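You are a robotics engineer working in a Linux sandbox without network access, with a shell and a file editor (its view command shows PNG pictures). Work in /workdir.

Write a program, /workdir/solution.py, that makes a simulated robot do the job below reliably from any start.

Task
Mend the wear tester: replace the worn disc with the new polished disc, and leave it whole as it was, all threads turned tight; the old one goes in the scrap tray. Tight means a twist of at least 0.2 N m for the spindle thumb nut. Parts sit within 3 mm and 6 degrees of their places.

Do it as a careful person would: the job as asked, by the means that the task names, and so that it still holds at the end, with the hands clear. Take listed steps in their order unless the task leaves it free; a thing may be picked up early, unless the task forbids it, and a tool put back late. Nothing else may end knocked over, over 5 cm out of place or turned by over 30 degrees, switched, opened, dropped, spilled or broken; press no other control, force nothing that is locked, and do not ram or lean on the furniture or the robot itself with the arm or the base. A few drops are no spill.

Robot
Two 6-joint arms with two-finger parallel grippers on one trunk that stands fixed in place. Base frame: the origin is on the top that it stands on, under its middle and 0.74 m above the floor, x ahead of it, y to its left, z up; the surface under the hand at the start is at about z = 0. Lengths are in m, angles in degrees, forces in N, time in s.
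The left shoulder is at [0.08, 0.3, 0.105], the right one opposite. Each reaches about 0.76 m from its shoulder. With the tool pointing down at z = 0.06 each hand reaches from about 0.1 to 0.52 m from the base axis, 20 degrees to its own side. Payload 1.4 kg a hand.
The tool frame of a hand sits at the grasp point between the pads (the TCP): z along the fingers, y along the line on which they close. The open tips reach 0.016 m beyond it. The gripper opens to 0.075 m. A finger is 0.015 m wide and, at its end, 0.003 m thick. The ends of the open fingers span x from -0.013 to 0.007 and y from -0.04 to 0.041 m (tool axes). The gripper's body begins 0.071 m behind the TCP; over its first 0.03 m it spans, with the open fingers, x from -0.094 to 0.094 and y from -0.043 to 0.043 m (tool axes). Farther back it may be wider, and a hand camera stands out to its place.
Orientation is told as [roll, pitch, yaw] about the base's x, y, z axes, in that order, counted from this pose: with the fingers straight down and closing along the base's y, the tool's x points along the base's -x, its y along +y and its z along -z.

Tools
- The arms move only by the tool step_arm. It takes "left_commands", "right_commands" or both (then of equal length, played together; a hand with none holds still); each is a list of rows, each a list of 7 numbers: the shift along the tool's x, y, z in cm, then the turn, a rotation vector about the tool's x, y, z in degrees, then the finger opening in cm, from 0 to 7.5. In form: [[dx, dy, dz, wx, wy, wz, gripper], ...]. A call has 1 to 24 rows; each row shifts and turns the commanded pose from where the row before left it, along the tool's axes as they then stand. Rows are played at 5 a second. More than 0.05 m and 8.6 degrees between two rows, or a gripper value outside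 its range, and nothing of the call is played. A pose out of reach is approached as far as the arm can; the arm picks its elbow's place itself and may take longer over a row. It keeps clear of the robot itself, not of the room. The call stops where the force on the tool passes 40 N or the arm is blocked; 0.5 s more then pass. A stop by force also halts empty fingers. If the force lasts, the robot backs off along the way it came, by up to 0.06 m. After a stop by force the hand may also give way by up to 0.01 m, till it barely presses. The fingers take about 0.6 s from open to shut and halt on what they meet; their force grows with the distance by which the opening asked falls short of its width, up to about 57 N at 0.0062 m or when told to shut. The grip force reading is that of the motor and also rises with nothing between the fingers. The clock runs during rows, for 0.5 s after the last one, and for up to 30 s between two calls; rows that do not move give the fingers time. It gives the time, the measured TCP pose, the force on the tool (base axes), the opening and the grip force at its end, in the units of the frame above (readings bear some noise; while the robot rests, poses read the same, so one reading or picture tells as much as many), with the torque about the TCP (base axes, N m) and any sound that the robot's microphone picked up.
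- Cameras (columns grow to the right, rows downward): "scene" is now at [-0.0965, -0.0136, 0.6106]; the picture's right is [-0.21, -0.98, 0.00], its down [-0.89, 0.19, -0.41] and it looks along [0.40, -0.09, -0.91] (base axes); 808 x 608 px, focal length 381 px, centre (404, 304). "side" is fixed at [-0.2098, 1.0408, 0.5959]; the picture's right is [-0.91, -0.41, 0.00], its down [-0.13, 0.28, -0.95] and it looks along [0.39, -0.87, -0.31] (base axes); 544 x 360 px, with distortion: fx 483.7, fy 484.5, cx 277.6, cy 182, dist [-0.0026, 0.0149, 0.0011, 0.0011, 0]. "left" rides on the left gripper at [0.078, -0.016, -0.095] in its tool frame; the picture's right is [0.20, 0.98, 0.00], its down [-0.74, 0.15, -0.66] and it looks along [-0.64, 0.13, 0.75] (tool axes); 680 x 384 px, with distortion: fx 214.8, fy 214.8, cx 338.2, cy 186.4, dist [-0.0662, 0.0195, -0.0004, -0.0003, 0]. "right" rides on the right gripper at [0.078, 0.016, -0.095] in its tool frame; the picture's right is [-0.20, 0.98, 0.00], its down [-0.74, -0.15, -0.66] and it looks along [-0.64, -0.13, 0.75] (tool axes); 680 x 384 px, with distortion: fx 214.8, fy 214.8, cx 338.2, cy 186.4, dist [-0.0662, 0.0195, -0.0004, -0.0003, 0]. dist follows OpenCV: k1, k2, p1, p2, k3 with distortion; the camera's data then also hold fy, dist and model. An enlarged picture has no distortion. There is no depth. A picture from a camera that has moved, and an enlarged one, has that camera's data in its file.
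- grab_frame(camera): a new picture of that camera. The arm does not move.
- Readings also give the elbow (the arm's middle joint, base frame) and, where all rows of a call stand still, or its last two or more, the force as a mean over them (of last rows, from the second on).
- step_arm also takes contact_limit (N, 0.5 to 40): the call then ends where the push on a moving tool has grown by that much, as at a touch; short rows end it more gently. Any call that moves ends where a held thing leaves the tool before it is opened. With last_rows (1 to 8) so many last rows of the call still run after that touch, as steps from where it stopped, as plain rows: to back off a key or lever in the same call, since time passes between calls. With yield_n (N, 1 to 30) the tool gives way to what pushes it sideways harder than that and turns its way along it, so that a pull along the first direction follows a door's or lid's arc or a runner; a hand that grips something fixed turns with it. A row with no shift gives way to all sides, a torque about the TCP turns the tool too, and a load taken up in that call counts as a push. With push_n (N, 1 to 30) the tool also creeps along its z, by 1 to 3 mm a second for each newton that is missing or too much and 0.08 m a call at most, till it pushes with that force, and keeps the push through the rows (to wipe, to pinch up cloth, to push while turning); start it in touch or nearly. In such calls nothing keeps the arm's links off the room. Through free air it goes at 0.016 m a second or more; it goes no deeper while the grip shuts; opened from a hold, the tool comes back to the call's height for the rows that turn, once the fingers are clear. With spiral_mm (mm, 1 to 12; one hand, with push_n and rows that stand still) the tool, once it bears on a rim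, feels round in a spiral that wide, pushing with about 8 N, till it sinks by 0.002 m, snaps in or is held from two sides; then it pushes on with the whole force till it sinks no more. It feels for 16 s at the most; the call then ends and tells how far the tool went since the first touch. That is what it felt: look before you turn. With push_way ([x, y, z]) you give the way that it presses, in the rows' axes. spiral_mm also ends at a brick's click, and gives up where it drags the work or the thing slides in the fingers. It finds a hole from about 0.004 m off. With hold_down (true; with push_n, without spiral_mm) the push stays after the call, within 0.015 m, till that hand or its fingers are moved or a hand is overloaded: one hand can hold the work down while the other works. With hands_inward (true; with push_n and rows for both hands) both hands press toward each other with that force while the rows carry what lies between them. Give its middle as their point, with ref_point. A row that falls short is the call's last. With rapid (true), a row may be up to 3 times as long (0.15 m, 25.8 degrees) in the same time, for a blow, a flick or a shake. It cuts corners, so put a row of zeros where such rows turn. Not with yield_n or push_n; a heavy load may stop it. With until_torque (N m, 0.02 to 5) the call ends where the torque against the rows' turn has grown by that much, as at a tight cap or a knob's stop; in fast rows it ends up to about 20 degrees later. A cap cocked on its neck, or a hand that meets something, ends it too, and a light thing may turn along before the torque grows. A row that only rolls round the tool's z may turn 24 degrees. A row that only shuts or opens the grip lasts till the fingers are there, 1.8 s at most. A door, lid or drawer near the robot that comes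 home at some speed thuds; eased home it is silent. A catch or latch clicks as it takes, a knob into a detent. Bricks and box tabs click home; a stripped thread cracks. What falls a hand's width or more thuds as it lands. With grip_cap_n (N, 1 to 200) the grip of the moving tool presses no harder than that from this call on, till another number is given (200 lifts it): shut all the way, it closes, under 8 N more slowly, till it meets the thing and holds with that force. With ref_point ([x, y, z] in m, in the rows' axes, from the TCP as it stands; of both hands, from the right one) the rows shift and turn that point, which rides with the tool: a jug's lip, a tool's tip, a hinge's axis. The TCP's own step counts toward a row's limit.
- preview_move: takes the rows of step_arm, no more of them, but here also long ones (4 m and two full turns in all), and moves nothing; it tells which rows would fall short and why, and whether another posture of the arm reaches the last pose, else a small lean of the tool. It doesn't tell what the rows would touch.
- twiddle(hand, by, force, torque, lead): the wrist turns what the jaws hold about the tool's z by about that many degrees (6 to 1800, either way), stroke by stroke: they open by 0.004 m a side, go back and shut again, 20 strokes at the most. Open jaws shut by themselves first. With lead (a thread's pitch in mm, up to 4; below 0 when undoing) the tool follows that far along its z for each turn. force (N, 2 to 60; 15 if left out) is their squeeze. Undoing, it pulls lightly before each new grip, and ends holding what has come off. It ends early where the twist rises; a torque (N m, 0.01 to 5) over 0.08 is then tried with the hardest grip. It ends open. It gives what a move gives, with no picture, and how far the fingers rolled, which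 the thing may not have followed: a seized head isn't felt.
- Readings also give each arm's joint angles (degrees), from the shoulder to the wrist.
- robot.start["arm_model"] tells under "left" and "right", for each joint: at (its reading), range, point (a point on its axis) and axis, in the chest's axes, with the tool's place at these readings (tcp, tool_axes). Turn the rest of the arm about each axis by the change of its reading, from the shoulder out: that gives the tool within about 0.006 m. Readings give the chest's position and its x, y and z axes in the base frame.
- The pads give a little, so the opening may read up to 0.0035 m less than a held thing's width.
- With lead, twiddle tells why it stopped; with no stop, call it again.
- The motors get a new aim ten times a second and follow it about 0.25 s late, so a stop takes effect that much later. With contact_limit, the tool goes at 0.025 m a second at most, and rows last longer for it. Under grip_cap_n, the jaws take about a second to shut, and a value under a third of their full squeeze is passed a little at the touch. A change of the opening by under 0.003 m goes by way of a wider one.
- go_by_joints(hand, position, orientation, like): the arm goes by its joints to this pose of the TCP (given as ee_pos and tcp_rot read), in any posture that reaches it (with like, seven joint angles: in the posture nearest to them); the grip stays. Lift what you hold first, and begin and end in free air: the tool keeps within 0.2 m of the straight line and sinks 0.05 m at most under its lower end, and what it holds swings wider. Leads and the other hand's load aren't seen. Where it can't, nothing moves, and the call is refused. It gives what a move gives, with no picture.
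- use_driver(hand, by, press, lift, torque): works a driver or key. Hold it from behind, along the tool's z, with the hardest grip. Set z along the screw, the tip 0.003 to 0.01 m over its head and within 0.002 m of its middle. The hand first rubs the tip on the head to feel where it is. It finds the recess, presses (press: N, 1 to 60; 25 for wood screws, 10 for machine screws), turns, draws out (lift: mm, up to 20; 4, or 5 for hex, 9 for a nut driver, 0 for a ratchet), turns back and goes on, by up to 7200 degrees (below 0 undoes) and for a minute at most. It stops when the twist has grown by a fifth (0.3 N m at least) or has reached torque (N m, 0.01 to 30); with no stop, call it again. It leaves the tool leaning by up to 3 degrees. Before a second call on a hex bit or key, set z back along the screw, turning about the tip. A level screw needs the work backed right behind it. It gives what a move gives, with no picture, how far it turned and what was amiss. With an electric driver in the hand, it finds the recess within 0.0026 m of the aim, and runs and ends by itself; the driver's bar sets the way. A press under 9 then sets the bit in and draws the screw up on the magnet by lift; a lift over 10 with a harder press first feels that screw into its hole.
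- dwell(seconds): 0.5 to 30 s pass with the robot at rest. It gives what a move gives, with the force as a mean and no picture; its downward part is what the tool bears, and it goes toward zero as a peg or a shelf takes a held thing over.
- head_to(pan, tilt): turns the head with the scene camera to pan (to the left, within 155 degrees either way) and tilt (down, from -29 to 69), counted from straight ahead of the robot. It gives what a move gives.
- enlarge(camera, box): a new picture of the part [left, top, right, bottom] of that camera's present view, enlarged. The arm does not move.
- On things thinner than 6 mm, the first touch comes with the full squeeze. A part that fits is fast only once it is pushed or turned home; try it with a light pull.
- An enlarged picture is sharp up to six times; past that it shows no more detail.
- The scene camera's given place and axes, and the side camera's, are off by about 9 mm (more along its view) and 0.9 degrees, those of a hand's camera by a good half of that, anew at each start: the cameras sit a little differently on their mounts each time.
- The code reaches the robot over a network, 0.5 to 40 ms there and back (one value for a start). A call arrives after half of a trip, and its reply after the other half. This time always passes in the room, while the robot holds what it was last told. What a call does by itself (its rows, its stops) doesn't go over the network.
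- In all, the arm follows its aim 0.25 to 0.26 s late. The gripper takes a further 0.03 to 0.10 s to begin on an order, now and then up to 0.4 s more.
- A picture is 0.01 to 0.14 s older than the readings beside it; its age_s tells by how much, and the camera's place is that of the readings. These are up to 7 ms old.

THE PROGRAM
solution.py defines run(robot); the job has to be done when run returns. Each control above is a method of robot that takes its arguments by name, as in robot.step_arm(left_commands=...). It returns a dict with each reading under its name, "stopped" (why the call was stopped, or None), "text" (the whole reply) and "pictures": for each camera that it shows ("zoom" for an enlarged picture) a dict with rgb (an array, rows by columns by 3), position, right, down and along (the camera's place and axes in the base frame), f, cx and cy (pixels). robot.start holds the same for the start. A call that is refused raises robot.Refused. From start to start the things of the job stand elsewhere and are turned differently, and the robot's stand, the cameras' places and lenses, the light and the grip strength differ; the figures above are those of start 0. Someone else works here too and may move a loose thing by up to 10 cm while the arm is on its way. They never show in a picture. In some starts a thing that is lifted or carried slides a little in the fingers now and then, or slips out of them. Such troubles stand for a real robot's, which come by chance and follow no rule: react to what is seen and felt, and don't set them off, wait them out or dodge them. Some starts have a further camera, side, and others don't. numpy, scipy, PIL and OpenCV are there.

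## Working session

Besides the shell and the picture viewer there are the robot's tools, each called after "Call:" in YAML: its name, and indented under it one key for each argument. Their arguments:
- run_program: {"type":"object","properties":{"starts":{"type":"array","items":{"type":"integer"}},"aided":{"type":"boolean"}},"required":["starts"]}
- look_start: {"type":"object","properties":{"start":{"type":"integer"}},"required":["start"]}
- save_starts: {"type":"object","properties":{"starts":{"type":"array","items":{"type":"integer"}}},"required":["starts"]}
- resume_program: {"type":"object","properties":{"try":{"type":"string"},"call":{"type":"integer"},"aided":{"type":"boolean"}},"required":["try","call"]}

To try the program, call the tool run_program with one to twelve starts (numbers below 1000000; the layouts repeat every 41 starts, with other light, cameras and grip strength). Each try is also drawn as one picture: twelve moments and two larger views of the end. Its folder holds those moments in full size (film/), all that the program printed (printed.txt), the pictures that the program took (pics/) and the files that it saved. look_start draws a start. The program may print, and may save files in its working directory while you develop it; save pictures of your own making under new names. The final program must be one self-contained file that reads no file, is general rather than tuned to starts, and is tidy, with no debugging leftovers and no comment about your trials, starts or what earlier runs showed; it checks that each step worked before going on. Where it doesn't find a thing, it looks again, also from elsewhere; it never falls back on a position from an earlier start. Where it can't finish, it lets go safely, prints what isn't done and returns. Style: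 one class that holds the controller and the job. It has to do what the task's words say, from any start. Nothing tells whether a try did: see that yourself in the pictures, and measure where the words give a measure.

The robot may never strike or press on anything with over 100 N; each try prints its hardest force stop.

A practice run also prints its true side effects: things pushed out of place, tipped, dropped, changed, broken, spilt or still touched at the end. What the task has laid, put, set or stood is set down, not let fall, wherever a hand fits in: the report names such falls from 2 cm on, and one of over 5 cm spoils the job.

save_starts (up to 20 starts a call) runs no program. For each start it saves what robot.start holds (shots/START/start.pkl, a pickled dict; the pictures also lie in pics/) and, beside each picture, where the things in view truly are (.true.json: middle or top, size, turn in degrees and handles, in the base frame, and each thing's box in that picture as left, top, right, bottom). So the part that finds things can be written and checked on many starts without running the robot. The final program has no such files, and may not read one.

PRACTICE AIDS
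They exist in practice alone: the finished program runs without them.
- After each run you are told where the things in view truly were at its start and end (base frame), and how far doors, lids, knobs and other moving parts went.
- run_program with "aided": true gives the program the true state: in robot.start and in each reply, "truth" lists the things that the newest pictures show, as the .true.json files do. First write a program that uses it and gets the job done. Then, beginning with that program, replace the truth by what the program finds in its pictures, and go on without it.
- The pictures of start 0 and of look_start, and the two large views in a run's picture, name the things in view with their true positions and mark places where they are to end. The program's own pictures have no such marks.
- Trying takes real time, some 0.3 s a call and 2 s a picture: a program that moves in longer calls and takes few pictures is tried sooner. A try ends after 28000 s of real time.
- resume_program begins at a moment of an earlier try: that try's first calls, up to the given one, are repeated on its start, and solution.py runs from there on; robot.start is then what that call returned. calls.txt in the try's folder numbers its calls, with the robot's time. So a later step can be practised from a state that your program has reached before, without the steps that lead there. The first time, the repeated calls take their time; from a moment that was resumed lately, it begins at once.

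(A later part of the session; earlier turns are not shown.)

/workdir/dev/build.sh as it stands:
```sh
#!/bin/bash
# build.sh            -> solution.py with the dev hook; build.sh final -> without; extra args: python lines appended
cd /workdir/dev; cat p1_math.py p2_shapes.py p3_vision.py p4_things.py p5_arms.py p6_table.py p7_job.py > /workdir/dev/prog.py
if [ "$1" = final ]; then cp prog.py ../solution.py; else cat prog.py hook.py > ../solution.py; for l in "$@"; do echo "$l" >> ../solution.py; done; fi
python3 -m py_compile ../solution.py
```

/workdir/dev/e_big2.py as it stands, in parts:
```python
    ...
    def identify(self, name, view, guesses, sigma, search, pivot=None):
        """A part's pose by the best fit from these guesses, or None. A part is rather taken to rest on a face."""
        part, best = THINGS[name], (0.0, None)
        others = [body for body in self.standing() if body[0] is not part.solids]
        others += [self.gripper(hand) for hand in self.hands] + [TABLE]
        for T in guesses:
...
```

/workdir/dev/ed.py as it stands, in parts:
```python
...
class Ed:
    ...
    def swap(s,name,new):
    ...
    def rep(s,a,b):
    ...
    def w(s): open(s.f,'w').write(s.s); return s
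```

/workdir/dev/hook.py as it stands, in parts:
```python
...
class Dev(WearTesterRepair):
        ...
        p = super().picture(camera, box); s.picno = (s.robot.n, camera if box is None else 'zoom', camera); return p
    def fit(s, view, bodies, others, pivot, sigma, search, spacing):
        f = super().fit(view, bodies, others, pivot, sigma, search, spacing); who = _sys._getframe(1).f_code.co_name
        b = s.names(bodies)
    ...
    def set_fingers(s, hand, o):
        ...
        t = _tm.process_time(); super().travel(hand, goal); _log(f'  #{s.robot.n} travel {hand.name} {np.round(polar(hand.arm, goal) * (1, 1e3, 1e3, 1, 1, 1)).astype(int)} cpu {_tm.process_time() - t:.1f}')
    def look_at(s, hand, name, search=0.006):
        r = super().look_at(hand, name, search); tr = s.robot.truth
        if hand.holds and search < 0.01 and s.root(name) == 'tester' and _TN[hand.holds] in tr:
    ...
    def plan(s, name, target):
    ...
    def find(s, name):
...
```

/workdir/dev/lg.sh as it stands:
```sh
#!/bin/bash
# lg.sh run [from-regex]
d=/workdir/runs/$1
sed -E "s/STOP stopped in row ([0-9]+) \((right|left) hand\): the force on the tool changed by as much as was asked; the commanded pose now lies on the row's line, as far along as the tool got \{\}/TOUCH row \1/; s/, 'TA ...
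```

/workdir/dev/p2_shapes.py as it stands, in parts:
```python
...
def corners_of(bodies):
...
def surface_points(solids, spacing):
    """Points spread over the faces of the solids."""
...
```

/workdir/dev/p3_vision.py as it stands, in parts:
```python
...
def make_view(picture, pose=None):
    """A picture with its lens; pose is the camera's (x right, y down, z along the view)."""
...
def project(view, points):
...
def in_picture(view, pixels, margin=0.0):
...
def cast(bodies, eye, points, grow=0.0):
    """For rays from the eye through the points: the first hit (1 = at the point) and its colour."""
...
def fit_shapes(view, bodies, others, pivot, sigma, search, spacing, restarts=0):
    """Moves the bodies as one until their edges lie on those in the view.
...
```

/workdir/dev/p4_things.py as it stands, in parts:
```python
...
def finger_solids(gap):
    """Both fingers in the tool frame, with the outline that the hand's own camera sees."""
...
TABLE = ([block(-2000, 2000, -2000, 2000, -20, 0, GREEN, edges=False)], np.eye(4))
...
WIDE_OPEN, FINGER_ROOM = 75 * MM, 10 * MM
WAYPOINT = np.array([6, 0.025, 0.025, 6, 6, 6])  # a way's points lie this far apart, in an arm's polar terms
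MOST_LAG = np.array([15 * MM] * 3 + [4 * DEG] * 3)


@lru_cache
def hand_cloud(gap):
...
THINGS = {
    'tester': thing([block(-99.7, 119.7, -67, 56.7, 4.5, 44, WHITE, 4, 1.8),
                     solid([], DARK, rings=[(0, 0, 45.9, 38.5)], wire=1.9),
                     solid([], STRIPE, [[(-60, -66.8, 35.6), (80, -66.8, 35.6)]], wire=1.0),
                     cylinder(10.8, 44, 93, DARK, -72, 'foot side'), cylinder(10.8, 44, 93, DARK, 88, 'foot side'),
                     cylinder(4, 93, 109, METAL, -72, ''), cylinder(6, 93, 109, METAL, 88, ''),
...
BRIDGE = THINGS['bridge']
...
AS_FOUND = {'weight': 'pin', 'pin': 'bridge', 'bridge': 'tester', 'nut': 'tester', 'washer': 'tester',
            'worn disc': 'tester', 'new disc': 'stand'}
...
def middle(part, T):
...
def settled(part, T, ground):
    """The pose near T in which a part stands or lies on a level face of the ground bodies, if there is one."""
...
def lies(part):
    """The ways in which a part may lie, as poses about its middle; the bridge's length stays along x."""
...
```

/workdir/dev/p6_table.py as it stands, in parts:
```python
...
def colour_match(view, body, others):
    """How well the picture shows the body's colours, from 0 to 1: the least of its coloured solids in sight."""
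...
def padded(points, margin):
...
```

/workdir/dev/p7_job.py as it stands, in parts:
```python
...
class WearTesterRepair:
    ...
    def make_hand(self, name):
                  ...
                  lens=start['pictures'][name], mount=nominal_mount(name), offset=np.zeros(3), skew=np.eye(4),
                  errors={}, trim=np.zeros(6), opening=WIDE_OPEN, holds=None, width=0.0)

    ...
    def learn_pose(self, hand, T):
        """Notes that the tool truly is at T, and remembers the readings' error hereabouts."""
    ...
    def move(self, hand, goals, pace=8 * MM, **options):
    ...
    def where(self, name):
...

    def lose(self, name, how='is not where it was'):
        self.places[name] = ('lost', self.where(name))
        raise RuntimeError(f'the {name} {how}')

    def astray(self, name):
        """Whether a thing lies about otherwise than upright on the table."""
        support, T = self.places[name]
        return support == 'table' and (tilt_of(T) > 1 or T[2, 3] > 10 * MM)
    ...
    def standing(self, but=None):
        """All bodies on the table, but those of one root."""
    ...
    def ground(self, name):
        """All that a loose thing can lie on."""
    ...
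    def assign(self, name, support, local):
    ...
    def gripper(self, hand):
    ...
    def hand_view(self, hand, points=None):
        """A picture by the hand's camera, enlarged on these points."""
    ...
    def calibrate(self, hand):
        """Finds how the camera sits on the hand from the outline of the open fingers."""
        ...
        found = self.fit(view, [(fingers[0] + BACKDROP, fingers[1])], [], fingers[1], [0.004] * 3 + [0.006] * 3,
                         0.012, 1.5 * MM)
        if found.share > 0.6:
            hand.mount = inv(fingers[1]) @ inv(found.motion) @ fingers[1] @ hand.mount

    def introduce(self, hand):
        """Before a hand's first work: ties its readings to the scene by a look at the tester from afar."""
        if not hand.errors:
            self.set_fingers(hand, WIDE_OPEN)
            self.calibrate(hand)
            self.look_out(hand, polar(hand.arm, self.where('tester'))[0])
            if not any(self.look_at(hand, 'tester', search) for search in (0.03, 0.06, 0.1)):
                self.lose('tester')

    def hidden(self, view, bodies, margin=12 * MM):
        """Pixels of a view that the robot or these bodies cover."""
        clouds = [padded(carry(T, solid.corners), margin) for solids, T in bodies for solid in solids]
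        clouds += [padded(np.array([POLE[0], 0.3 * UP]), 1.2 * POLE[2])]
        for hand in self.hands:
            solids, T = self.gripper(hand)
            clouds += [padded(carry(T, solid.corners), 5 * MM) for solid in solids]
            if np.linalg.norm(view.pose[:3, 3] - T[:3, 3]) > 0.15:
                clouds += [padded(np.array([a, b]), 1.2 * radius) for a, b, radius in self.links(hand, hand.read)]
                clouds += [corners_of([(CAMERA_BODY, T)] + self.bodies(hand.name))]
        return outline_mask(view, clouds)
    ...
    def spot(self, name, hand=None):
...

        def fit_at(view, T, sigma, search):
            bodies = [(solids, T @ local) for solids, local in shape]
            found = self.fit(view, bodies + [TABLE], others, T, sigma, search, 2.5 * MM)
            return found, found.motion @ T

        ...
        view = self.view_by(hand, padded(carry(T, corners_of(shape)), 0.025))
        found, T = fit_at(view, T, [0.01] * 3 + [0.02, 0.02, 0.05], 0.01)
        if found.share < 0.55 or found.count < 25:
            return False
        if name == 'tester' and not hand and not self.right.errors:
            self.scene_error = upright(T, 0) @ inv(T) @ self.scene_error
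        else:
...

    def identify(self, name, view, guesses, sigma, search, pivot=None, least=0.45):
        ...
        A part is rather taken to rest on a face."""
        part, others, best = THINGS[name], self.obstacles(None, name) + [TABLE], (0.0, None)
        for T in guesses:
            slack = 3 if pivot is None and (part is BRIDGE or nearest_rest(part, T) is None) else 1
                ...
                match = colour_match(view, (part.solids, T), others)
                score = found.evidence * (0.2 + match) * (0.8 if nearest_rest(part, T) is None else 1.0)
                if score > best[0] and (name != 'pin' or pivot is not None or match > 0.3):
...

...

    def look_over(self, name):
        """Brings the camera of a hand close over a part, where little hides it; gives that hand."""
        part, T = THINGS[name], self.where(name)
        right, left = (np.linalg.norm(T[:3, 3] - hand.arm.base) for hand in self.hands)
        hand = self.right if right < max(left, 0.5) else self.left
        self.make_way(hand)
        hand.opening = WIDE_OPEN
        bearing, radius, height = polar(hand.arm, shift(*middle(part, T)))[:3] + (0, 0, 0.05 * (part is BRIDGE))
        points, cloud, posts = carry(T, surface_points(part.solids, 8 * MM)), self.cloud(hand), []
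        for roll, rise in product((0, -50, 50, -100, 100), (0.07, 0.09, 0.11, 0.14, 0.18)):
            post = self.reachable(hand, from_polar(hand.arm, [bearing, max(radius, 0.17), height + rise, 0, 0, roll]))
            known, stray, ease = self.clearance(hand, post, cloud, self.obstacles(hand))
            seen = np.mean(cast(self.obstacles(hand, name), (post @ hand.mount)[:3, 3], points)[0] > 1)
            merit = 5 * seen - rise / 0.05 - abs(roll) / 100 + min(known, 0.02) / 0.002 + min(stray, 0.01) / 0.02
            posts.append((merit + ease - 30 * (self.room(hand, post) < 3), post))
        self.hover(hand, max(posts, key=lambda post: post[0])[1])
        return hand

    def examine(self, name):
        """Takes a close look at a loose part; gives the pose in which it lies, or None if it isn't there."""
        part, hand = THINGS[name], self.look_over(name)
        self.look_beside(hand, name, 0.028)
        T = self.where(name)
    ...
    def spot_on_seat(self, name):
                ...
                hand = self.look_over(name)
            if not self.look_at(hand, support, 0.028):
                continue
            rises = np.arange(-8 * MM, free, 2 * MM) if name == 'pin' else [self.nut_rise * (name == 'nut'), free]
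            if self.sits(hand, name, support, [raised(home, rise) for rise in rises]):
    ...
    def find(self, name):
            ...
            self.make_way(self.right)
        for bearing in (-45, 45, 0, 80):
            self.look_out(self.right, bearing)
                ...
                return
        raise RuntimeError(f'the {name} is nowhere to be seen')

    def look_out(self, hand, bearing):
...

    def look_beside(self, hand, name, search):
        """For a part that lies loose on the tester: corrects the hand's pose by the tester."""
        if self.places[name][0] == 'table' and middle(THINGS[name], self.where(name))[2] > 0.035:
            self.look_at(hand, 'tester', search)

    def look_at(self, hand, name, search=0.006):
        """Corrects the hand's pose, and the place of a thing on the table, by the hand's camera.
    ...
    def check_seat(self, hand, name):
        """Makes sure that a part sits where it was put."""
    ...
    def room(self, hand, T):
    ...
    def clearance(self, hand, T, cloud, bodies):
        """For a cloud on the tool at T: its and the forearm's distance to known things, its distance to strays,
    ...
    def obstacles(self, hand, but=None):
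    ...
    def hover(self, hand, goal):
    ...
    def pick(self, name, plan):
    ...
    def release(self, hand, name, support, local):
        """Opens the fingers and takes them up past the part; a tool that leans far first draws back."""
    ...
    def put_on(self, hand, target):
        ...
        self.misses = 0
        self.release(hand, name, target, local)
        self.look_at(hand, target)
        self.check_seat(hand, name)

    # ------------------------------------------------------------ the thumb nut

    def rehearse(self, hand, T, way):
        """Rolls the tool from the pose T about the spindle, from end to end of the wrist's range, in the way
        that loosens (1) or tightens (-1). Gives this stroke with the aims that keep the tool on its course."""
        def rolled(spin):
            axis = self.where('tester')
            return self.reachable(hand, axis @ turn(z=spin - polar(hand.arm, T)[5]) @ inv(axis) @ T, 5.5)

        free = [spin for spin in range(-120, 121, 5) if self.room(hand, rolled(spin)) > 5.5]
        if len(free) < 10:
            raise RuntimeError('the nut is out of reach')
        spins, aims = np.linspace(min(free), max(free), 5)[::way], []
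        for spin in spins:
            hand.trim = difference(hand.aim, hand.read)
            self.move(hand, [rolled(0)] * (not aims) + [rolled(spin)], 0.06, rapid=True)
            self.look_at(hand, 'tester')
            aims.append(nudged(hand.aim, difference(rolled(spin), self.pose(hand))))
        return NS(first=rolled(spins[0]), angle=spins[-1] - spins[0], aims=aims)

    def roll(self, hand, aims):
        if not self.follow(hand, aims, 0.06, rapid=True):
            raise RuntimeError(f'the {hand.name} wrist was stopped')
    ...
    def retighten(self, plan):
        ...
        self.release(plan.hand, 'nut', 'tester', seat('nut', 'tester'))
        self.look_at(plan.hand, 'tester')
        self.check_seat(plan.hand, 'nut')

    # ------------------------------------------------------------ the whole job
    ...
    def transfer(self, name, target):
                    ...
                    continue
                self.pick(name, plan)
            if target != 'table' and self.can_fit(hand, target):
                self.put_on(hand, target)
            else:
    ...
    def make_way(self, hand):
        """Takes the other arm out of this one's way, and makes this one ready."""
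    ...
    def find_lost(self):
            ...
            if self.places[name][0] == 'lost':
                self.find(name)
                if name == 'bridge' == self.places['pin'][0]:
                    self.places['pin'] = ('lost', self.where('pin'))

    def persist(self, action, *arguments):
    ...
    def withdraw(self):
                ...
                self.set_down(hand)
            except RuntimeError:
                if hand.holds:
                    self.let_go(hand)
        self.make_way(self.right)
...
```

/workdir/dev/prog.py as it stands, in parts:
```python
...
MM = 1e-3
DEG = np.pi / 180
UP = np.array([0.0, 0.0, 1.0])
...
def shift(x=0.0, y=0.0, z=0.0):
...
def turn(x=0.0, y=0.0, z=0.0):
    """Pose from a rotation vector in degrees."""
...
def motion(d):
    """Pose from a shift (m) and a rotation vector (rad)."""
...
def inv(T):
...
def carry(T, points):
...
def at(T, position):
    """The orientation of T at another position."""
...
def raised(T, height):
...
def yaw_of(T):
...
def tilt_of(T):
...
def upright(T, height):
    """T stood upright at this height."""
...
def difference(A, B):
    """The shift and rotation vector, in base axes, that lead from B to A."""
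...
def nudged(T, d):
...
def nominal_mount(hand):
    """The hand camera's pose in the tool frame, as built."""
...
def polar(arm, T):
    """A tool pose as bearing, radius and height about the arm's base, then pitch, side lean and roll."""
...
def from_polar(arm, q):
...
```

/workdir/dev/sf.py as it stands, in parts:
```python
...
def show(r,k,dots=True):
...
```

View /workdir/dev/m.png

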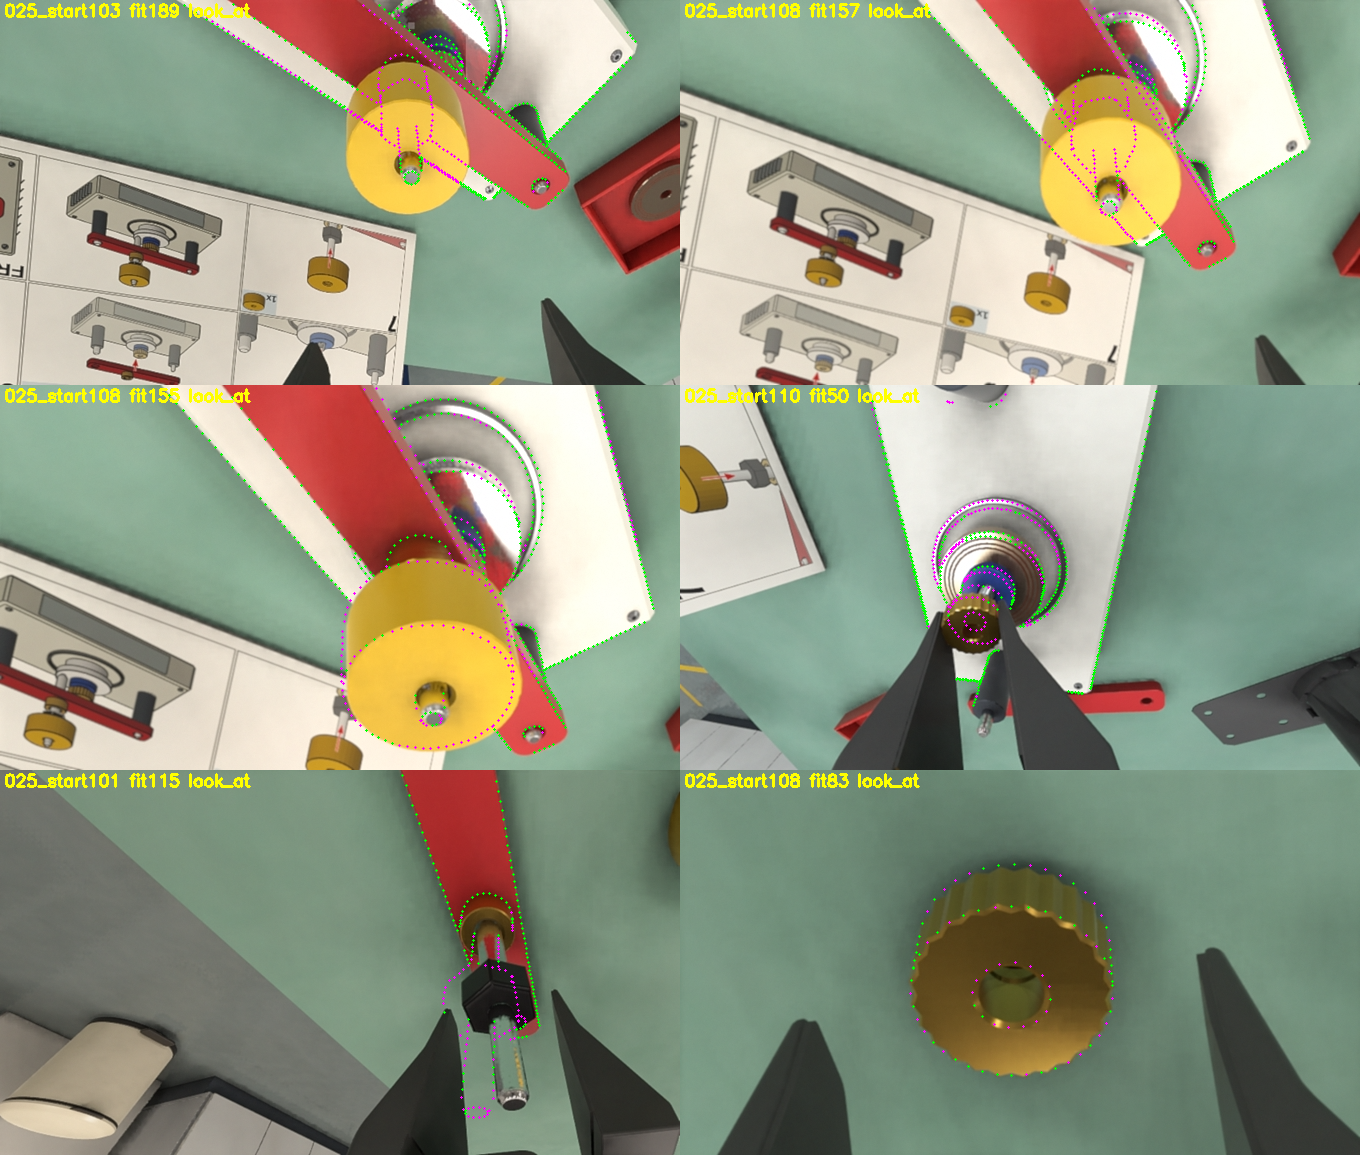

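```bash
cd /workdir/dev; W=170 ./lg.sh 025_start105 '#389 the bridge' | head -34; W=170 ./lg.sh 025_start110 'the bridge is not where' | head -30; cat > t26.py <<'E'
from sf import *
os.path.exists('m.png') and os.remove('m.png')
save([show(r,k) for r,k in (('025_start105',117),('025_start105',183),('025_start110',153),('025_start110',187))],2,scale=1)
E
python3 t26.py
```

```text
!! #389 the bridge is not where it was
!! back off #389
  #390 fingers 68 gap 67.7 force 0.0 F[-0.8, -0.7, -1.2]
== bridge -> tester #391 t=623.9
  #392 travel right [ 35 357 235 -23   0   0] cpu 0.0
  #393 fit117 look_at ['new disc'] d[2.0 -2.0 -0.3|1.0 0.1 -0.2] share 0.44 n 271 ev 14
  #395 fit166 identify ['bridge'] d[5.7 0.4 -7.8|-1.4 -0.8 -2.2] share 0.88 n 212 ev 93 tilt 2 z 84
  #395 fit150 identify ['bridge'] d[-10.8 -0.8 12.9|14.4 -0.6 11.0] share 0.91 n 193 ev 88 tilt 2 z 79
  #395 fit170 identify ['bridge'] d[5.6 1.6 -7.7|-3.3 -1.1 -3.8] share 0.89 n 198 ev 87 tilt 177 z 75
  identify 64 guesses cpu 10.4
  #395 examine bridge table mid [ 0.358 -0.096  0.092] tilt 0 yaw -82 | truth None tilt None yaw None
  #396 travel right [ 34 361 232 -23   0   0] cpu 0.0
  #397 fit182 look_at ['new disc'] d[1.4 -2.9 -0.5|0.0 0.1 -0.4] share 0.72 n 184 ev 54
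  #398 fit183 identify ['bridge'] d[-4.9 1.1 5.9|-0.3 2.6 1.5] share 0.82 n 200 ev 83 tilt 3 z 92
  #398 fit184 identify ['bridge'] d[-4.9 1.1 5.9|-0.3 2.6 1.5] share 0.82 n 200 ev 83 tilt 3 z 92
  #398 fit188 identify ['bridge'] d[-4.9 1.1 6.0|-0.3 2.6 1.5] share 0.77 n 188 ev 79 tilt 177 z 80
  identify 17 guesses cpu 3.6
  #398 examined mid [ 0.354 -0.095  0.098] tilt 180 yaw -81 |  truth None tilt None yaw None
  #398 found bridge table mid [ 0.354 -0.095  0.098] tilt 180 yaw -81 | truth None tilt None yaw None
  #399 travel right [ 33 352 157  -7   0   0] cpu 0.0
  #400 fit200 look_at ['new disc'] d[-0.9 -1.5 2.5|-0.6 -0.1 0.9] share 0.88 n 421 ev 159
  #401 fit201 look_at ['bridge'] d[-0.1 0.1 1.4|0.4 0.4 -0.1] share 0.86 n 206 ev 69
  #402 fit217 identify ['pin'] d[0.2 0.1 0.1|1.5 4.8 23.8] share 0.43 n 25 ev 0 tilt 175 z 9
  #402 fit222 identify ['pin'] d[0.0 0.0 0.0|0.0 0.0 0.0] share 0.00 n 0 ev 0 tilt 180 z -1
  #402 fit223 identify ['pin'] d[0.0 0.0 0.0|0.0 0.0 0.0] share 0.00 n 0 ev 0 tilt 180 z -3
  identify 30 guesses cpu 3.8
  #404 fit260 identify ['pin'] d[-12.0 3.6 -0.9|4.1 1.6 3.6] share 0.63 n 79 ev 19 tilt 84 z 1
  #404 fit261 identify ['pin'] d[-14.2 -1.3 -0.8|2.8 4.4 1.9] share 0.61 n 67 ev 13 tilt 86 z 1
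  #404 fit259 identify ['pin'] d[-12.2 3.3 -0.8|1.9 -0.1 8.8] share 0.45 n 55 ev 8 tilt 82 z 0
  identify 30 guesses cpu 6.6
  #404 examine pin table mid [ 0.463 -0.134  0.014] tilt 81 yaw -1 | truth None tilt None yaw None
  #405 travel right [ 22 436  84  -7   0   0] cpu 0.0
  #406 fit268 identify ['pin'] d[-27.4 16.1 -1.1|-0.1 -0.0 1.9] share 0.02 n 3 ev -24 tilt 81 z -1
  #406 fit284 identify ['pin'] d[-29.1 -5.2 -1.9|-0.4 0.1 22.0] share 0.08 n 12 ev -24 tilt 81 z -2
!! #409 the bridge is not where it was
!! back off #409
  #410 fingers 68 gap 67.7 force 0.0 F[0.8, 0.8, 0.0]
== bridge -> tester #411 t=640.7
  #412 travel right [ 22 267 235 -20   0   0] cpu 0.0
  #413 fit153 look_at ['new disc'] d[2.0 -1.3 0.2|0.1 0.4 0.1] share 0.46 n 266 ev 30
  #415 travel right [-45 200 210 -20   0   0] cpu 0.0
  #417 fit170 identify ['bridge'] d[4.1 -3.5 -3.8|-2.3 1.4 -0.8] share 0.82 n 207 ev 81 tilt 3 z 89
  #417 fit174 identify ['bridge'] d[4.1 -3.4 -3.8|-2.2 1.5 -0.8] share 0.81 n 197 ev 79 tilt 177 z 78
  #417 fit182 identify ['bridge'] d[4.1 -3.5 -3.7|-2.4 1.4 -0.8] share 0.75 n 186 ev 75 tilt 177 z 78
  identify 32 guesses cpu 5.4
  #417 examine bridge table mid [ 0.31  -0.201  0.096] tilt 180 yaw -44 | truth None tilt None yaw None
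  #418 travel right [ 22 269 216 -15   0   0] cpu 0.0
  #419 fit186 look_at ['new disc'] d[1.5 -1.2 0.3|0.4 0.4 -0.0] share 0.72 n 346 ev 87
  #420 fit187 identify ['bridge'] d[-0.6 0.4 1.4|-1.9 1.9 0.2] share 0.79 n 178 ev 66 tilt 177 z 79
  #420 fit188 identify ['bridge'] d[-0.6 0.4 1.4|-1.9 1.9 0.2] share 0.79 n 178 ev 66 tilt 177 z 79
  #420 fit192 identify ['bridge'] d[-0.6 0.4 1.3|-1.9 1.9 0.2] share 0.77 n 174 ev 65 tilt 3 z 91
  identify 17 guesses cpu 2.7
  #420 examined mid [ 0.309 -0.201  0.098] tilt 180 yaw -44 |  truth None tilt None yaw None
  #420 found bridge table mid [ 0.309 -0.201  0.098] tilt 180 yaw -44 | truth None tilt None yaw None
  #421 travel right [ 19 275 157  -2   0   0] cpu 0.0
  #422 fit204 look_at ['new disc'] d[-0.1 -0.5 2.4|0.0 0.3 -0.6] share 0.73 n 396 ev 132
  #423 fit205 look_at ['bridge'] d[-1.4 0.4 0.8|-2.9 -0.1 -0.1] share 0.78 n 189 ev 67
  #424 fit223 identify ['pin'] d[0.3 0.1 -0.1|-3.2 6.9 -16.3] share 0.53 n 16 ev 3 tilt 172 z 4
  #424 fit222 identify ['pin'] d[0.2 0.1 -0.1|-2.4 6.6 -18.8] share 0.39 n 14 ev 1 tilt 173 z 6
  #424 fit224 identify ['pin'] d[0.0 0.0 0.0|0.0 0.0 0.0] share 0.00 n 0 ev 0 tilt 180 z 1
  identify 30 guesses cpu 3.3
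  #426 fit270 identify ['pin'] d[-16.9 -7.6 -0.8|-0.1 0.2 13.7] share 0.84 n 27 ev 8 tilt 81 z -1
  #426 fit273 identify ['pin'] d[12.5 5.6 0.5|0.1 -0.6 -4.4] share 0.62 n 36 ev 7 tilt 82 z 45
  #426 fit245 identify ['pin'] d[3.5 14.5 -0.1|2.5 -1.8 9.7] share 0.57 n 35 ev 6 tilt 78 z 41
```

View /workdir/dev/m.png

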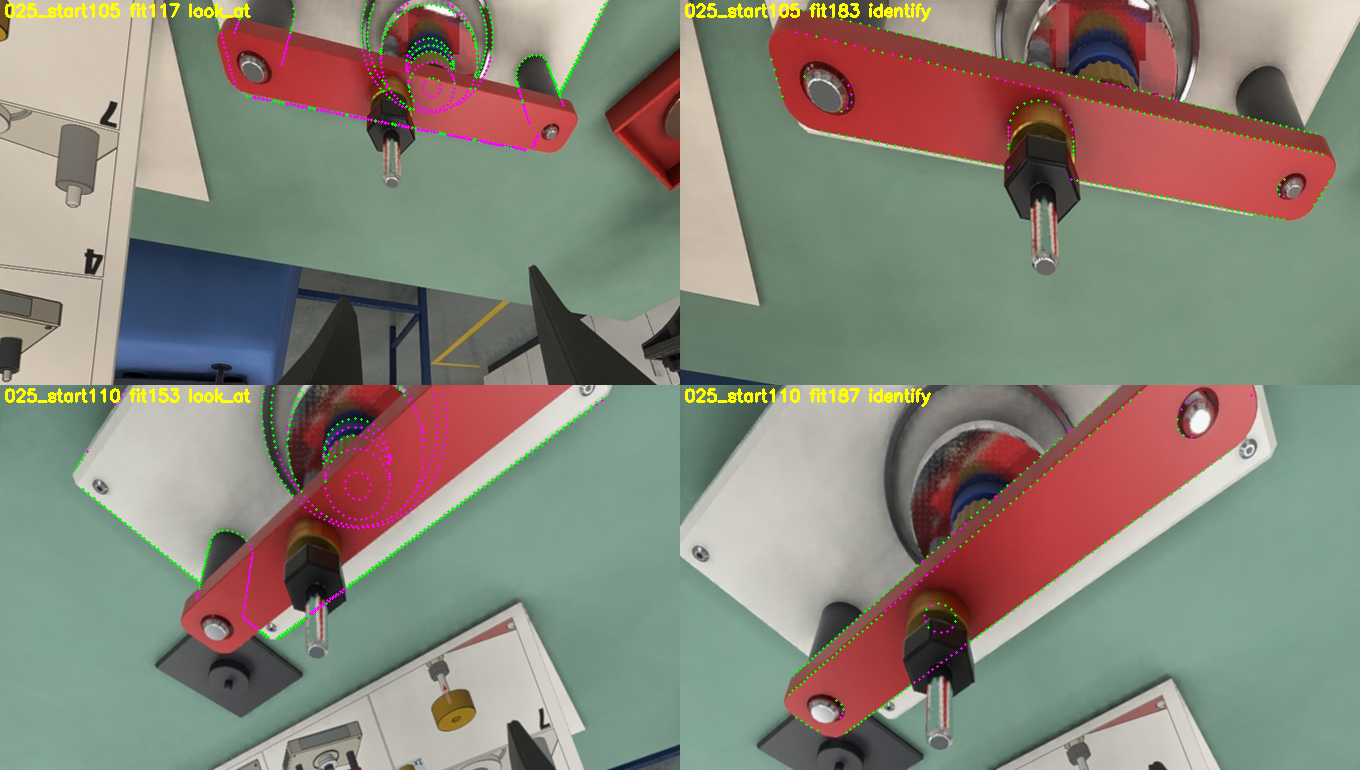

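```bash
cd /workdir/dev; mkdir -p bak25; cp p*.py hook.py bak25/; cat > e_8.py <<'E'
from ed import Ed
j=Ed('p7_job.py')
j.rep("errors={}, trim=np.zeros(6),", "calibrated=False, errors={}, trim=np.zeros(6),")
j.swap('lose','''
    def lose(self, name, how='is not where it was'):
        if name == 'bridge' == self.places['pin'][0]:
            self.places['pin'] = ('lost', self.where('pin'))
        self.places[name] = ('lost', self.where(name))
        raise RuntimeError(f'the {name} {how}')
''')
j.swap('fit','''
    def fit(self, view, bodies, others, pivot, sigma, search, spacing, restarts=0):
        return fit_shapes(view, bodies, others, pivot, np.array(sigma), search, spacing, restarts)
''')
j.rep("""                         0.012, 1.5 * MM)
        if found.share > 0.6:
""","""                         0.012, 1.5 * MM, RESTARTS)
        hand.calibrated = found.share > 0.68
        if hand.calibrated:
""")
j.swap('introduce','''
    def introduce(self, hand):
        """Before a hand's first work: ties its readings to the scene by a look at the tester from afar."""
        if hand.errors:
            return
        bearing = polar(hand.arm, self.where('tester'))[0]
        if not hand.calibrated:
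            self.set_fingers(hand, WIDE_OPEN)
            self.calibrate(hand)
        for aside in (0, -25, 25):
            if not hand.calibrated:
                self.look_out(hand, bearing + aside)
                self.calibrate(hand)
        if not hand.calibrated:
            raise RuntimeError(f'the {hand.name} camera does not show its fingers')
        self.look_out(hand, bearing)
        if not any(self.look_at(hand, 'tester', search) for search in (0.03, 0.06, 0.1)):
            self.lose('tester')
''')
j.rep("""        def fit_at(view, T, sigma, search):
            bodies = [(solids, T @ local) for solids, local in shape]
            found = self.fit(view, bodies + [TABLE], others, T, sigma, search, 2.5 * MM)
""","""        def fit_at(view, T, sigma, search, restarts=0):
            bodies = [(solids, T @ local) for solids, local in shape]
            found = self.fit(view, bodies + [TABLE], others, T, sigma, search, 2.5 * MM, restarts)
""")
j.rep("[0.01] * 3 + [0.02, 0.02, 0.05], 0.01)","[0.01] * 3 + [0.02, 0.02, 0.05], 0.01, RESTARTS)")
j.rep("""        if name == 'tester' and not hand and not self.right.errors:
""","""        if name == 'tester':
            self.right.errors, self.left.errors = {}, {}
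        if name == 'tester' and not hand:
""")
j.rep("""        part, others, best = THINGS[name], self.obstacles(None, name) + [TABLE], (0.0, None)
""","""        part, best = THINGS[name], (0.0, None)
        others = [body for body in self.obstacles(None) if body[0] is not part.solids] + [TABLE]
""")
j.rep("found.evidence * (0.2 + match)","found.evidence * (0.05 + min(match, 0.3))")
j.swap('look_over','''
    def look_over(self, name):
        """Brings the camera of a hand close over a part, where little hides it; gives that hand."""
        part, T = THINGS[name], self.where(name)
        right, left = (np.linalg.norm(T[:3, 3] - hand.arm.base) for hand in self.hands)
        hand = self.right if right < max(left, 0.5) else self.left
        self.make_way(hand)
        hand.opening = WIDE_OPEN
        bearing, radius, height = polar(hand.arm, shift(*middle(part, T)))[:3] + (0, 0, 0.05 * (part is BRIDGE))
        points, cloud, posts = carry(T, surface_points(part.solids, 8 * MM)), self.cloud(hand), []
        for roll, rise, inward in product((0, -50, 50, -100, 100), (0.07, 0.09, 0.11, 0.14, 0.18), (0, 0.04, 0.08)):
            post = from_polar(hand.arm, [bearing, max(radius - inward, 0.17), height + rise, 0, 0, roll])
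            post = self.reachable(hand, post)
            known, stray, ease = self.clearance(hand, post, cloud, self.obstacles(hand))
            camera, screens = make_view(hand.lens, post @ hand.mount), [(finger_solids(WIDE_OPEN), post)]
            seen = np.mean((cast(self.obstacles(hand, name) + screens, camera.pose[:3, 3], points)[0] > 1)
                           & in_picture(camera, project(camera, points), 70))
            merit = 5 * seen - (rise + inward / 2) / 0.05 - abs(roll) / 100 - 30 * (self.room(hand, post) < 3)
            posts.append((merit + min(known, 0.02) / 0.002 + min(stray, 0.01) / 0.02 + ease, post))
        self.hover(hand, max(posts, key=lambda post: post[0])[1])
        return hand
''')
j.rep("""            if not self.look_at(hand, support, 0.028):
                continue
""","""            if not self.look_at(hand, support, WIDE, [(THINGS[name].solids, self.where(support) @ home)]):
                continue
""")
j.rep("""        raise RuntimeError(f'the {name} is nowhere to be seen')
""","""        if name == 'stand' == self.places['new disc'][0]:
            self.lose('new disc')
        raise RuntimeError(f'the {name} is nowhere to be seen')
""")
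j.swap('look_beside','''
    def look_beside(self, hand, name, search):
        """For a part that lies loose on the tester: corrects the hand's pose by the tester."""
        if self.places[name][0] == 'table' and middle(THINGS[name], self.where(name))[2] > 0.035:
            self.look_at(hand, 'tester', search)
''')
j.swap('look_at','''
    def look_at(self, hand, name, search=NARROW, cover=()):
        """Corrects the hand's pose, and the place of a thing on the table, by the hand's camera; tells whether
        the thing was seen. It may be off by search, and hidden in part by the bodies of cover."""
        self.look_beside(hand, name, search)
        root = self.root(name)
        bodies, T, thing = self.bodies(root), self.where(root), THINGS[root]
        view = self.hand_view(hand, padded(corners_of(bodies), search + 0.002))
        others = self.standing(root) + [self.gripper(hand), *self.bodies(hand.name), *cover]
        pivot = at(turn(z=yaw_of(T)), middle(thing, T) + thing.height / 2 * UP)

        def within(search):
            sigma = [0.01, 0.01, 0.004, 0.02, 0.02, 0.06] if root in AS_FOUND else [search / 3] * 3 + [0.05] * 3
            if search == NARROW:
                sigma = [0.003, 0.003, 0.002, 0.012, 0.012, 0.02]
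            if self.astray(root):
                sigma[3:] = 0.05, 0.05, 0.08
            return self.fit(view, bodies + [TABLE], others, pivot, sigma, search, thing.spacing,
                            RESTARTS * (search > NARROW))

        found = within(search)
        if search == NARROW and found.share < 0.6:
            found = max(found, within(WIDE), key=lambda fit: fit.share + 0.1 * (fit is found))
        if found.share < (0.5 if search == NARROW else 0.54) or found.count < 25:
            return False
        seen = found.motion @ T
        if root != 'tester':
            T = settled(thing, seen, self.ground(root)) if self.astray(root) else upright(seen, T[2, 3])
        pose = T @ inv(seen) @ self.pose(hand)
        if np.any(np.linalg.norm(difference(pose, hand.read).reshape(2, 3), axis=1) > MOST_ERROR):
            return False
        self.places[root] = ('table', T)
        self.learn_pose(hand, pose)
        return True
''')
j.s=j.s.replace('name, 0.028)','name, WIDE)'); j.w()
j.swap('reachable','''
    def reachable(self, hand, T, room=3.5, most=45):
        """T, leaning outward (by most degrees at most) and then less to the side, so that it is within reach."""
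        q = polar(hand.arm, T)
        choices = (from_polar(hand.arm, q - (0, 0, 0, lean, ease * q[4], 0))
                   for ease in (0, 0.3, 0.6, 1) for lean in np.arange(0, most, 1.5))
        return next((choice for choice in choices if self.room(hand, choice) > room), T)
''')
j.swap('rehearse','''
    def rehearse(self, hand, T, way):
        """Rolls the tool from the pose T about the spindle, from end to end of the wrist's range, in the way
        that loosens (1) or tightens (-1). Gives this stroke with the aims that keep the tool on its course."""
        def rolled(spin):
            axis = self.where('tester')
            return self.reachable(hand, axis @ turn(z=spin - polar(hand.arm, T)[5]) @ inv(axis) @ T, 5.5, 6.5)

        free = [spin for spin in range(-120, 121, 5) if self.room(hand, rolled(spin)) > 5.5]
        if len(free) < 10:
            raise RuntimeError('the nut is out of reach')
        spins = np.linspace(min(free), max(free), 5)[::way]
        midway, stances, aims = rolled(spins[2]), [rolled(spin) for spin in spins], []
        for stance in stances:
            hand.trim = difference(hand.aim, hand.read)
            self.move(hand, [midway] * (not aims) + [stance], 0.06, rapid=True)
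            self.look_at(hand, 'tester')
            aims.append(nudged(hand.aim, difference(stance, self.pose(hand))))
        return NS(first=stances[0], angle=spins[-1] - spins[0], aims=aims)
''')
j.rep("""        self.look_at(plan.hand, 'tester')
        self.check_seat(plan.hand, 'nut')
""","")
j.rep("""        self.release(hand, name, target, local)
        self.look_at(hand, target)
        self.check_seat(hand, name)
""","""        self.release(hand, name, target, local)
        if name != 'nut':
            self.look_at(hand, target)
            self.check_seat(hand, name)
""")
j.rep("""                self.pick(name, plan)
            if target""","""                self.pick(name, plan)
            self.introduce(hand)
            if target""")
j.rep("""                self.find(name)
                if name == 'bridge' == self.places['pin'][0]:
                    self.places['pin'] = ('lost', self.where('pin'))
""","""                self.find(name)
""")
t=Ed('p4_things.py')
t.rep("MOST_LAG = np.array([15 * MM] * 3 + [4 * DEG] * 3)\n","""MOST_LAG = np.array([15 * MM] * 3 + [4 * DEG] * 3)
MOST_ERROR = 60 * MM, 14 * DEG  # of the readings; a look that tells of more is not believed
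NARROW, WIDE, RESTARTS = 6 * MM, 28 * MM, 12  # how far off a thing may be at a second and at a first look
""")
h=Ed('hook.py')
h.rep("def fit(s, view, bodies, others, pivot, sigma, search, spacing):","def fit(s, view, bodies, others, pivot, sigma, search, spacing, restarts=0):")
h.rep("f = super().fit(view, bodies, others, pivot, sigma, search, spacing); who = _sys._getframe(1).f_code.co_name","f = super().fit(view, bodies, others, pivot, sigma, search, spacing, restarts); who = _sys._getframe(1).f_code.co_name.replace('within', 'look_at')")
h.rep("def look_at(s, hand, name, search=0.006):\n        r = super().look_at(hand, name, search);","def look_at(s, hand, name, search=0.006, cover=()):\n        r = super().look_at(hand, name, search, cover);")
E
python3 e_8.py && ./build.sh && grep -n "0\.028" p7_job.py
cat > t27.py <<'E'
# nut stances on all layouts
from tplan import *
def one(s):
    j=mk(s)
    for n in ('weight','bridge'): j.assign(n,'lost',np.eye(4))
    j.right.read=from_polar(j.right.arm,[-40,.2,.21,-20,0,0]); h=j.right
    p=j.plan('nut','table'); T0=j.where('nut')@p.grasp; out=f'{s}: r{polar(h.arm,T0)[1]*1e3:.0f}'
    for up in (0,17e-3):
        T=raised(T0,up); axis=j.where('tester')
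        for most in (.1,6.5):
            rolled=lambda spin:j.reachable(h,axis@turn(z=spin-polar(h.arm,T)[5])@inv(axis)@T,5.5,most)
            free=[x for x in range(-120,121,5) if j.room(h,rolled(x))>5.5]
            out+=f' | {min(free,default=0)}..{max(free,default=0)} ({len(free)})'
    return out
from multiprocessing import Pool
for l in Pool(2).imap(one,S): print(l)
E
python3 t27.py | awk '{printf "%s\n",$0}' | sort -t r -k2 -n | awk 'NR<4||NR>28'
```

```text
760:        self.hover(hand, raised(goal, margin + 0.028))
789:        hover = depth + 0.028 + self.extent(name)[0] / 2
22: r235 | -120..120 (49) | -120..120 (49) | -120..120 (49) | -120..120 (49)
11: r241 | -120..120 (49) | -120..120 (49) | -120..120 (49) | -120..120 (49)
35: r241 | -120..120 (49) | -120..120 (49) | -120..120 (49) | -120..120 (49)
1: r342 | -115..115 (47) | -115..115 (47) | -115..115 (47) | -115..115 (47)
20: r342 | -115..115 (47) | -115..115 (47) | -115..115 (47) | -115..115 (47)
7: r343 | -115..115 (47) | -115..115 (47) | -115..115 (47) | -115..115 (47)
31: r344 | -115..115 (47) | -115..115 (47) | -115..115 (47) | -115..115 (47)
6: r345 | -115..115 (47) | -115..115 (47) | -115..115 (47) | -115..115 (47)
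32: r346 | -115..115 (47) | -115..115 (47) | -115..115 (47) | -115..115 (47)
10: r348 | -115..115 (47) | -115..115 (47) | -115..115 (47) | -115..115 (47)
3: r348 | -115..115 (47) | -115..115 (47) | -115..115 (47) | -115..115 (47)
26: r360 | -115..115 (47) | -115..115 (47) | -115..115 (47) | -115..115 (47)
16: r370 | -115..115 (47) | -115..115 (47) | -115..115 (47) | -115..115 (47)
23: r376 | -115..115 (47) | -115..115 (47) | -115..115 (38) | -115..115 (47)
```

```bash
cd /workdir/dev; python3 - <<'E'
from ed import Ed
j=Ed('p7_job.py'); j.rep("""            self.introduce(hand)
            if target""","""            self.make_way(hand)
            if target""")
E
./build.sh; cat > t28.py <<'E'
from sf import *
for r in sorted(os.listdir('/workdir/runs')):
    if not r.startswith(tuple(sys.argv[1:])) or not os.path.exists(rundir(r)+'/fits.pkl'): continue
    M={'left':[],'right':[]}
    for f in fits(r):
        if f['who']=='look_at' and f['share']>.7:
            h=f['pic'][2]; P=inv(f['motion'])@f['pose']@inv(nominal_mount(h)) if f['bodies'][0][0]=='tester' or 'tester' in [b[0] for b in f['bodies']] else f['pose']@inv(nominal_mount(h))
            d=difference(P,f['reads'][h]); M[h].append((np.linalg.norm(d[:3])*1e3,np.linalg.norm(d[3:])/DEG))
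    print(r,*[f"{h} {np.round(np.max(v,0))}" for h,v in M.items() if v],end=' ; ')
E
python3 t28.py 025 021 | sed 's/_start//g; s/\.//g'
cat > t22.py <<'E'
from sf import *
import time
def redo(r,k,name,sig=None,show_=True):
    F=fits(r); f=F[k]; v=viewof(r,f); part=THINGS[name]
    others=[b for b in bod(f['others']) if not(name=='bridge' and b[0] is THINGS['pin'].solids)]
    T=f['motion']@f['bodies'][0][1]; frame=at(T if part is BRIDGE else np.eye(4),middle(part,T)); R=[]
    for G in [T]+[frame@w for w in lies(part)]:
        g=fit_shapes(v,[(part.solids,G)],others,shift(*middle(part,G)),np.multiply(f['sigma'],1) if name!='bridge' else np.array([.01,.01,.015,.15,.15,.25]),f['search'],part.spacing); X=g.motion@G
        R.append((g.evidence,g.share,colour_match(v,(part.solids,X),others),X))
    R.sort(key=lambda x:-x[0]*(.05+min(x[2],.3))); t=f['truth'].get({'bridge':'pin bridge','pin':'wear pin','nut':'spindle thumb nut','weight':'pin weight'}[name],{})
    U=[]
    for x in R:
        if not any(np.linalg.norm(difference(x[3],u[3])[3:])<.3 for u in U): U.append(x)
    print(r,k,'truth',t.get('centre'),t.get('tilt'),t.get('yaw'),'|',' | '.join(f'ev {e:.0f} sh {s:.2f} c {c:.2f} tilt {tilt_of(X):.0f} yaw {yaw_of(X):.0f} z {1e3*middle(part,X)[2]:.0f}' for e,s,c,X in U[:3]))
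if __name__=='__main__':
    for r,k in [('025_start105',183),('025_start110',187)]+[('024_start%d'%s,k) for s,k in((3,65),(3,76),(18,29),(18,58),(19,47),(19,59),(8,66),(8,67),(3,353))]: redo(r,k,'bridge')
E
echo; python3 t22.py
```

```text
0211 right [25  6] ; 02111 right [14  7] ; 02112 right [25  7] ; 02113 right [10  4] ; 02115 right [16  4] ; 0212 right [25  4] ; 02123 right [20  6] ; 02139 right [27  5] ; 0214 left [13  3] right [19  4] ; 0215 left [22  5] right [15  4] ; 0216 right [9 3] ; 0217 right [21  5] ; 025100 left [13  2] right [22  4] ; 025101 left [8 2] right [19  3] ; 025102 right [26  5] ; 025103 left [18  2] right [22  3] ; 025104 left [22  2] right [26  4] ; 025105 left [12  6] right [29  5] ; 025106 left [26  2] right [30  3] ; 025107 left [8 3] right [16  3] ; 025108 left [20  4] right [14  4] ; 025109 left [32  2] right [34  8] ; 025110 left [14  3] right [21  5] ; 025111 left [32  6] right [14  6] ; 
025_start105 183 truth None None None | ev 83 sh 0.82 c 0.12 tilt 3 yaw -81 z 98 | ev 80 sh 0.79 c 0.10 tilt 177 yaw -81 z 98 | ev 58 sh 0.73 c 0.15 tilt 16 yaw -81 z 101
025_start110 187 truth None None None | ev 66 sh 0.79 c 0.10 tilt 177 yaw -44 z 98 | ev 59 sh 0.76 c 0.10 tilt 177 yaw 136 z 98 | ev 65 sh 0.77 c 0.08 tilt 3 yaw -44 z 97
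024_start3 65 truth [0.274, -0.136, 0.054] 137 -87.0 | ev 63 sh 0.95 c 0.54 tilt 123 yaw -84 z 43 | ev 57 sh 0.69 c 0.35 tilt 72 yaw -95 z 48 | ev 51 sh 0.58 c 0.27 tilt 161 yaw -87 z 64
024_start3 76 truth [0.274, -0.136, 0.054] 137 -87.0 | ev 82 sh 0.87 c 0.39 tilt 137 yaw -87 z 57 | ev 75 sh 0.72 c 0.24 tilt 89 yaw -87 z 67 | ev 77 sh 0.73 c 0.02 tilt 91 yaw -87 z 66
024_start18 29 truth [0.173, -0.119, 0.014] 90 -84.0 | ev 88 sh 0.87 c 0.36 tilt 91 yaw -83 z 23 | ev 39 sh 0.66 c 0.26 tilt 136 yaw -83 z 14 | ev 85 sh 0.83 c 0.02 tilt 89 yaw -82 z 25
024_start18 58 truth [0.173, -0.119, 0.014] 90 -84.0 | ev 71 sh 0.85 c 0.30 tilt 90 yaw -84 z 18 | ev 19 sh 0.50 c 0.30 tilt 124 yaw -84 z 24 | ev 71 sh 0.85 c 0.02 tilt 90 yaw -84 z 20
024_start19 47 truth [0.241, -0.161, 0.055] 129 -49.0 | ev 79 sh 0.84 c 0.28 tilt 129 yaw -49 z 58 | ev 39 sh 0.50 c 0.28 tilt 84 yaw -50 z 61 | ev 22 sh 0.40 c 0.22 tilt 45 yaw -50 z 54
024_start19 59 truth [0.241, -0.161, 0.055] 129 -49.0 | ev 90 sh 0.86 c 0.34 tilt 130 yaw -49 z 59 | ev 56 sh 0.64 c 0.10 tilt 174 yaw -50 z 62 | ev 55 sh 0.61 c 0.10 tilt 175 yaw 130 z 61
024_start8 66 truth [0.4, -0.222, 0.014] 90 -125.0 | ev 73 sh 0.90 c 0.24 tilt 88 yaw -124 z 8 | ev 42 sh 0.53 c 0.17 tilt 12 yaw -125 z 12 | ev 22 sh 0.49 c 0.23 tilt 51 yaw -130 z 19
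024_start8 67 truth [0.4, -0.222, 0.014] 90 -125.0 | ev 76 sh 0.89 c 0.38 tilt 90 yaw -126 z 19 | ev 17 sh 0.46 c 0.26 tilt 57 yaw -126 z 32 | ev 71 sh 0.83 c 0.02 tilt 91 yaw -126 z 20
024_start3 353 truth [0.361, -0.433, 0.011] 173 157.0 | ev 79 sh 0.91 c 0.10 tilt 172 yaw 158 z 16 | ev 57 sh 0.73 c 0.10 tilt 172 yaw -22 z 17 | ev 71 sh 0.83 c 0.05 tilt 8 yaw 158 z 16
```

```bash
cd /workdir/dev; python3 - <<'E'
from ed import Ed
j=Ed('p7_job.py')
j.rep("for bearing in (-45, 45, 0, 80):","for bearing in (-45, 45, 0, 80, -80, 20, -20):")
j.rep("raise RuntimeError(f'the {name} is nowhere to be seen')","raise LookupError(f'the {name} is nowhere to be seen')")
j.rep("""        except RuntimeError:
            print('Not done:', '; '.join(f'{name} to {target}' for name, target in remaining))
""","""        except (RuntimeError, LookupError) as reason:
            print(f'Not done ({reason}):', '; '.join(f'{name} to {target}' for name, target in remaining))
""")
E
./build.sh
```

```text
(no output)
```

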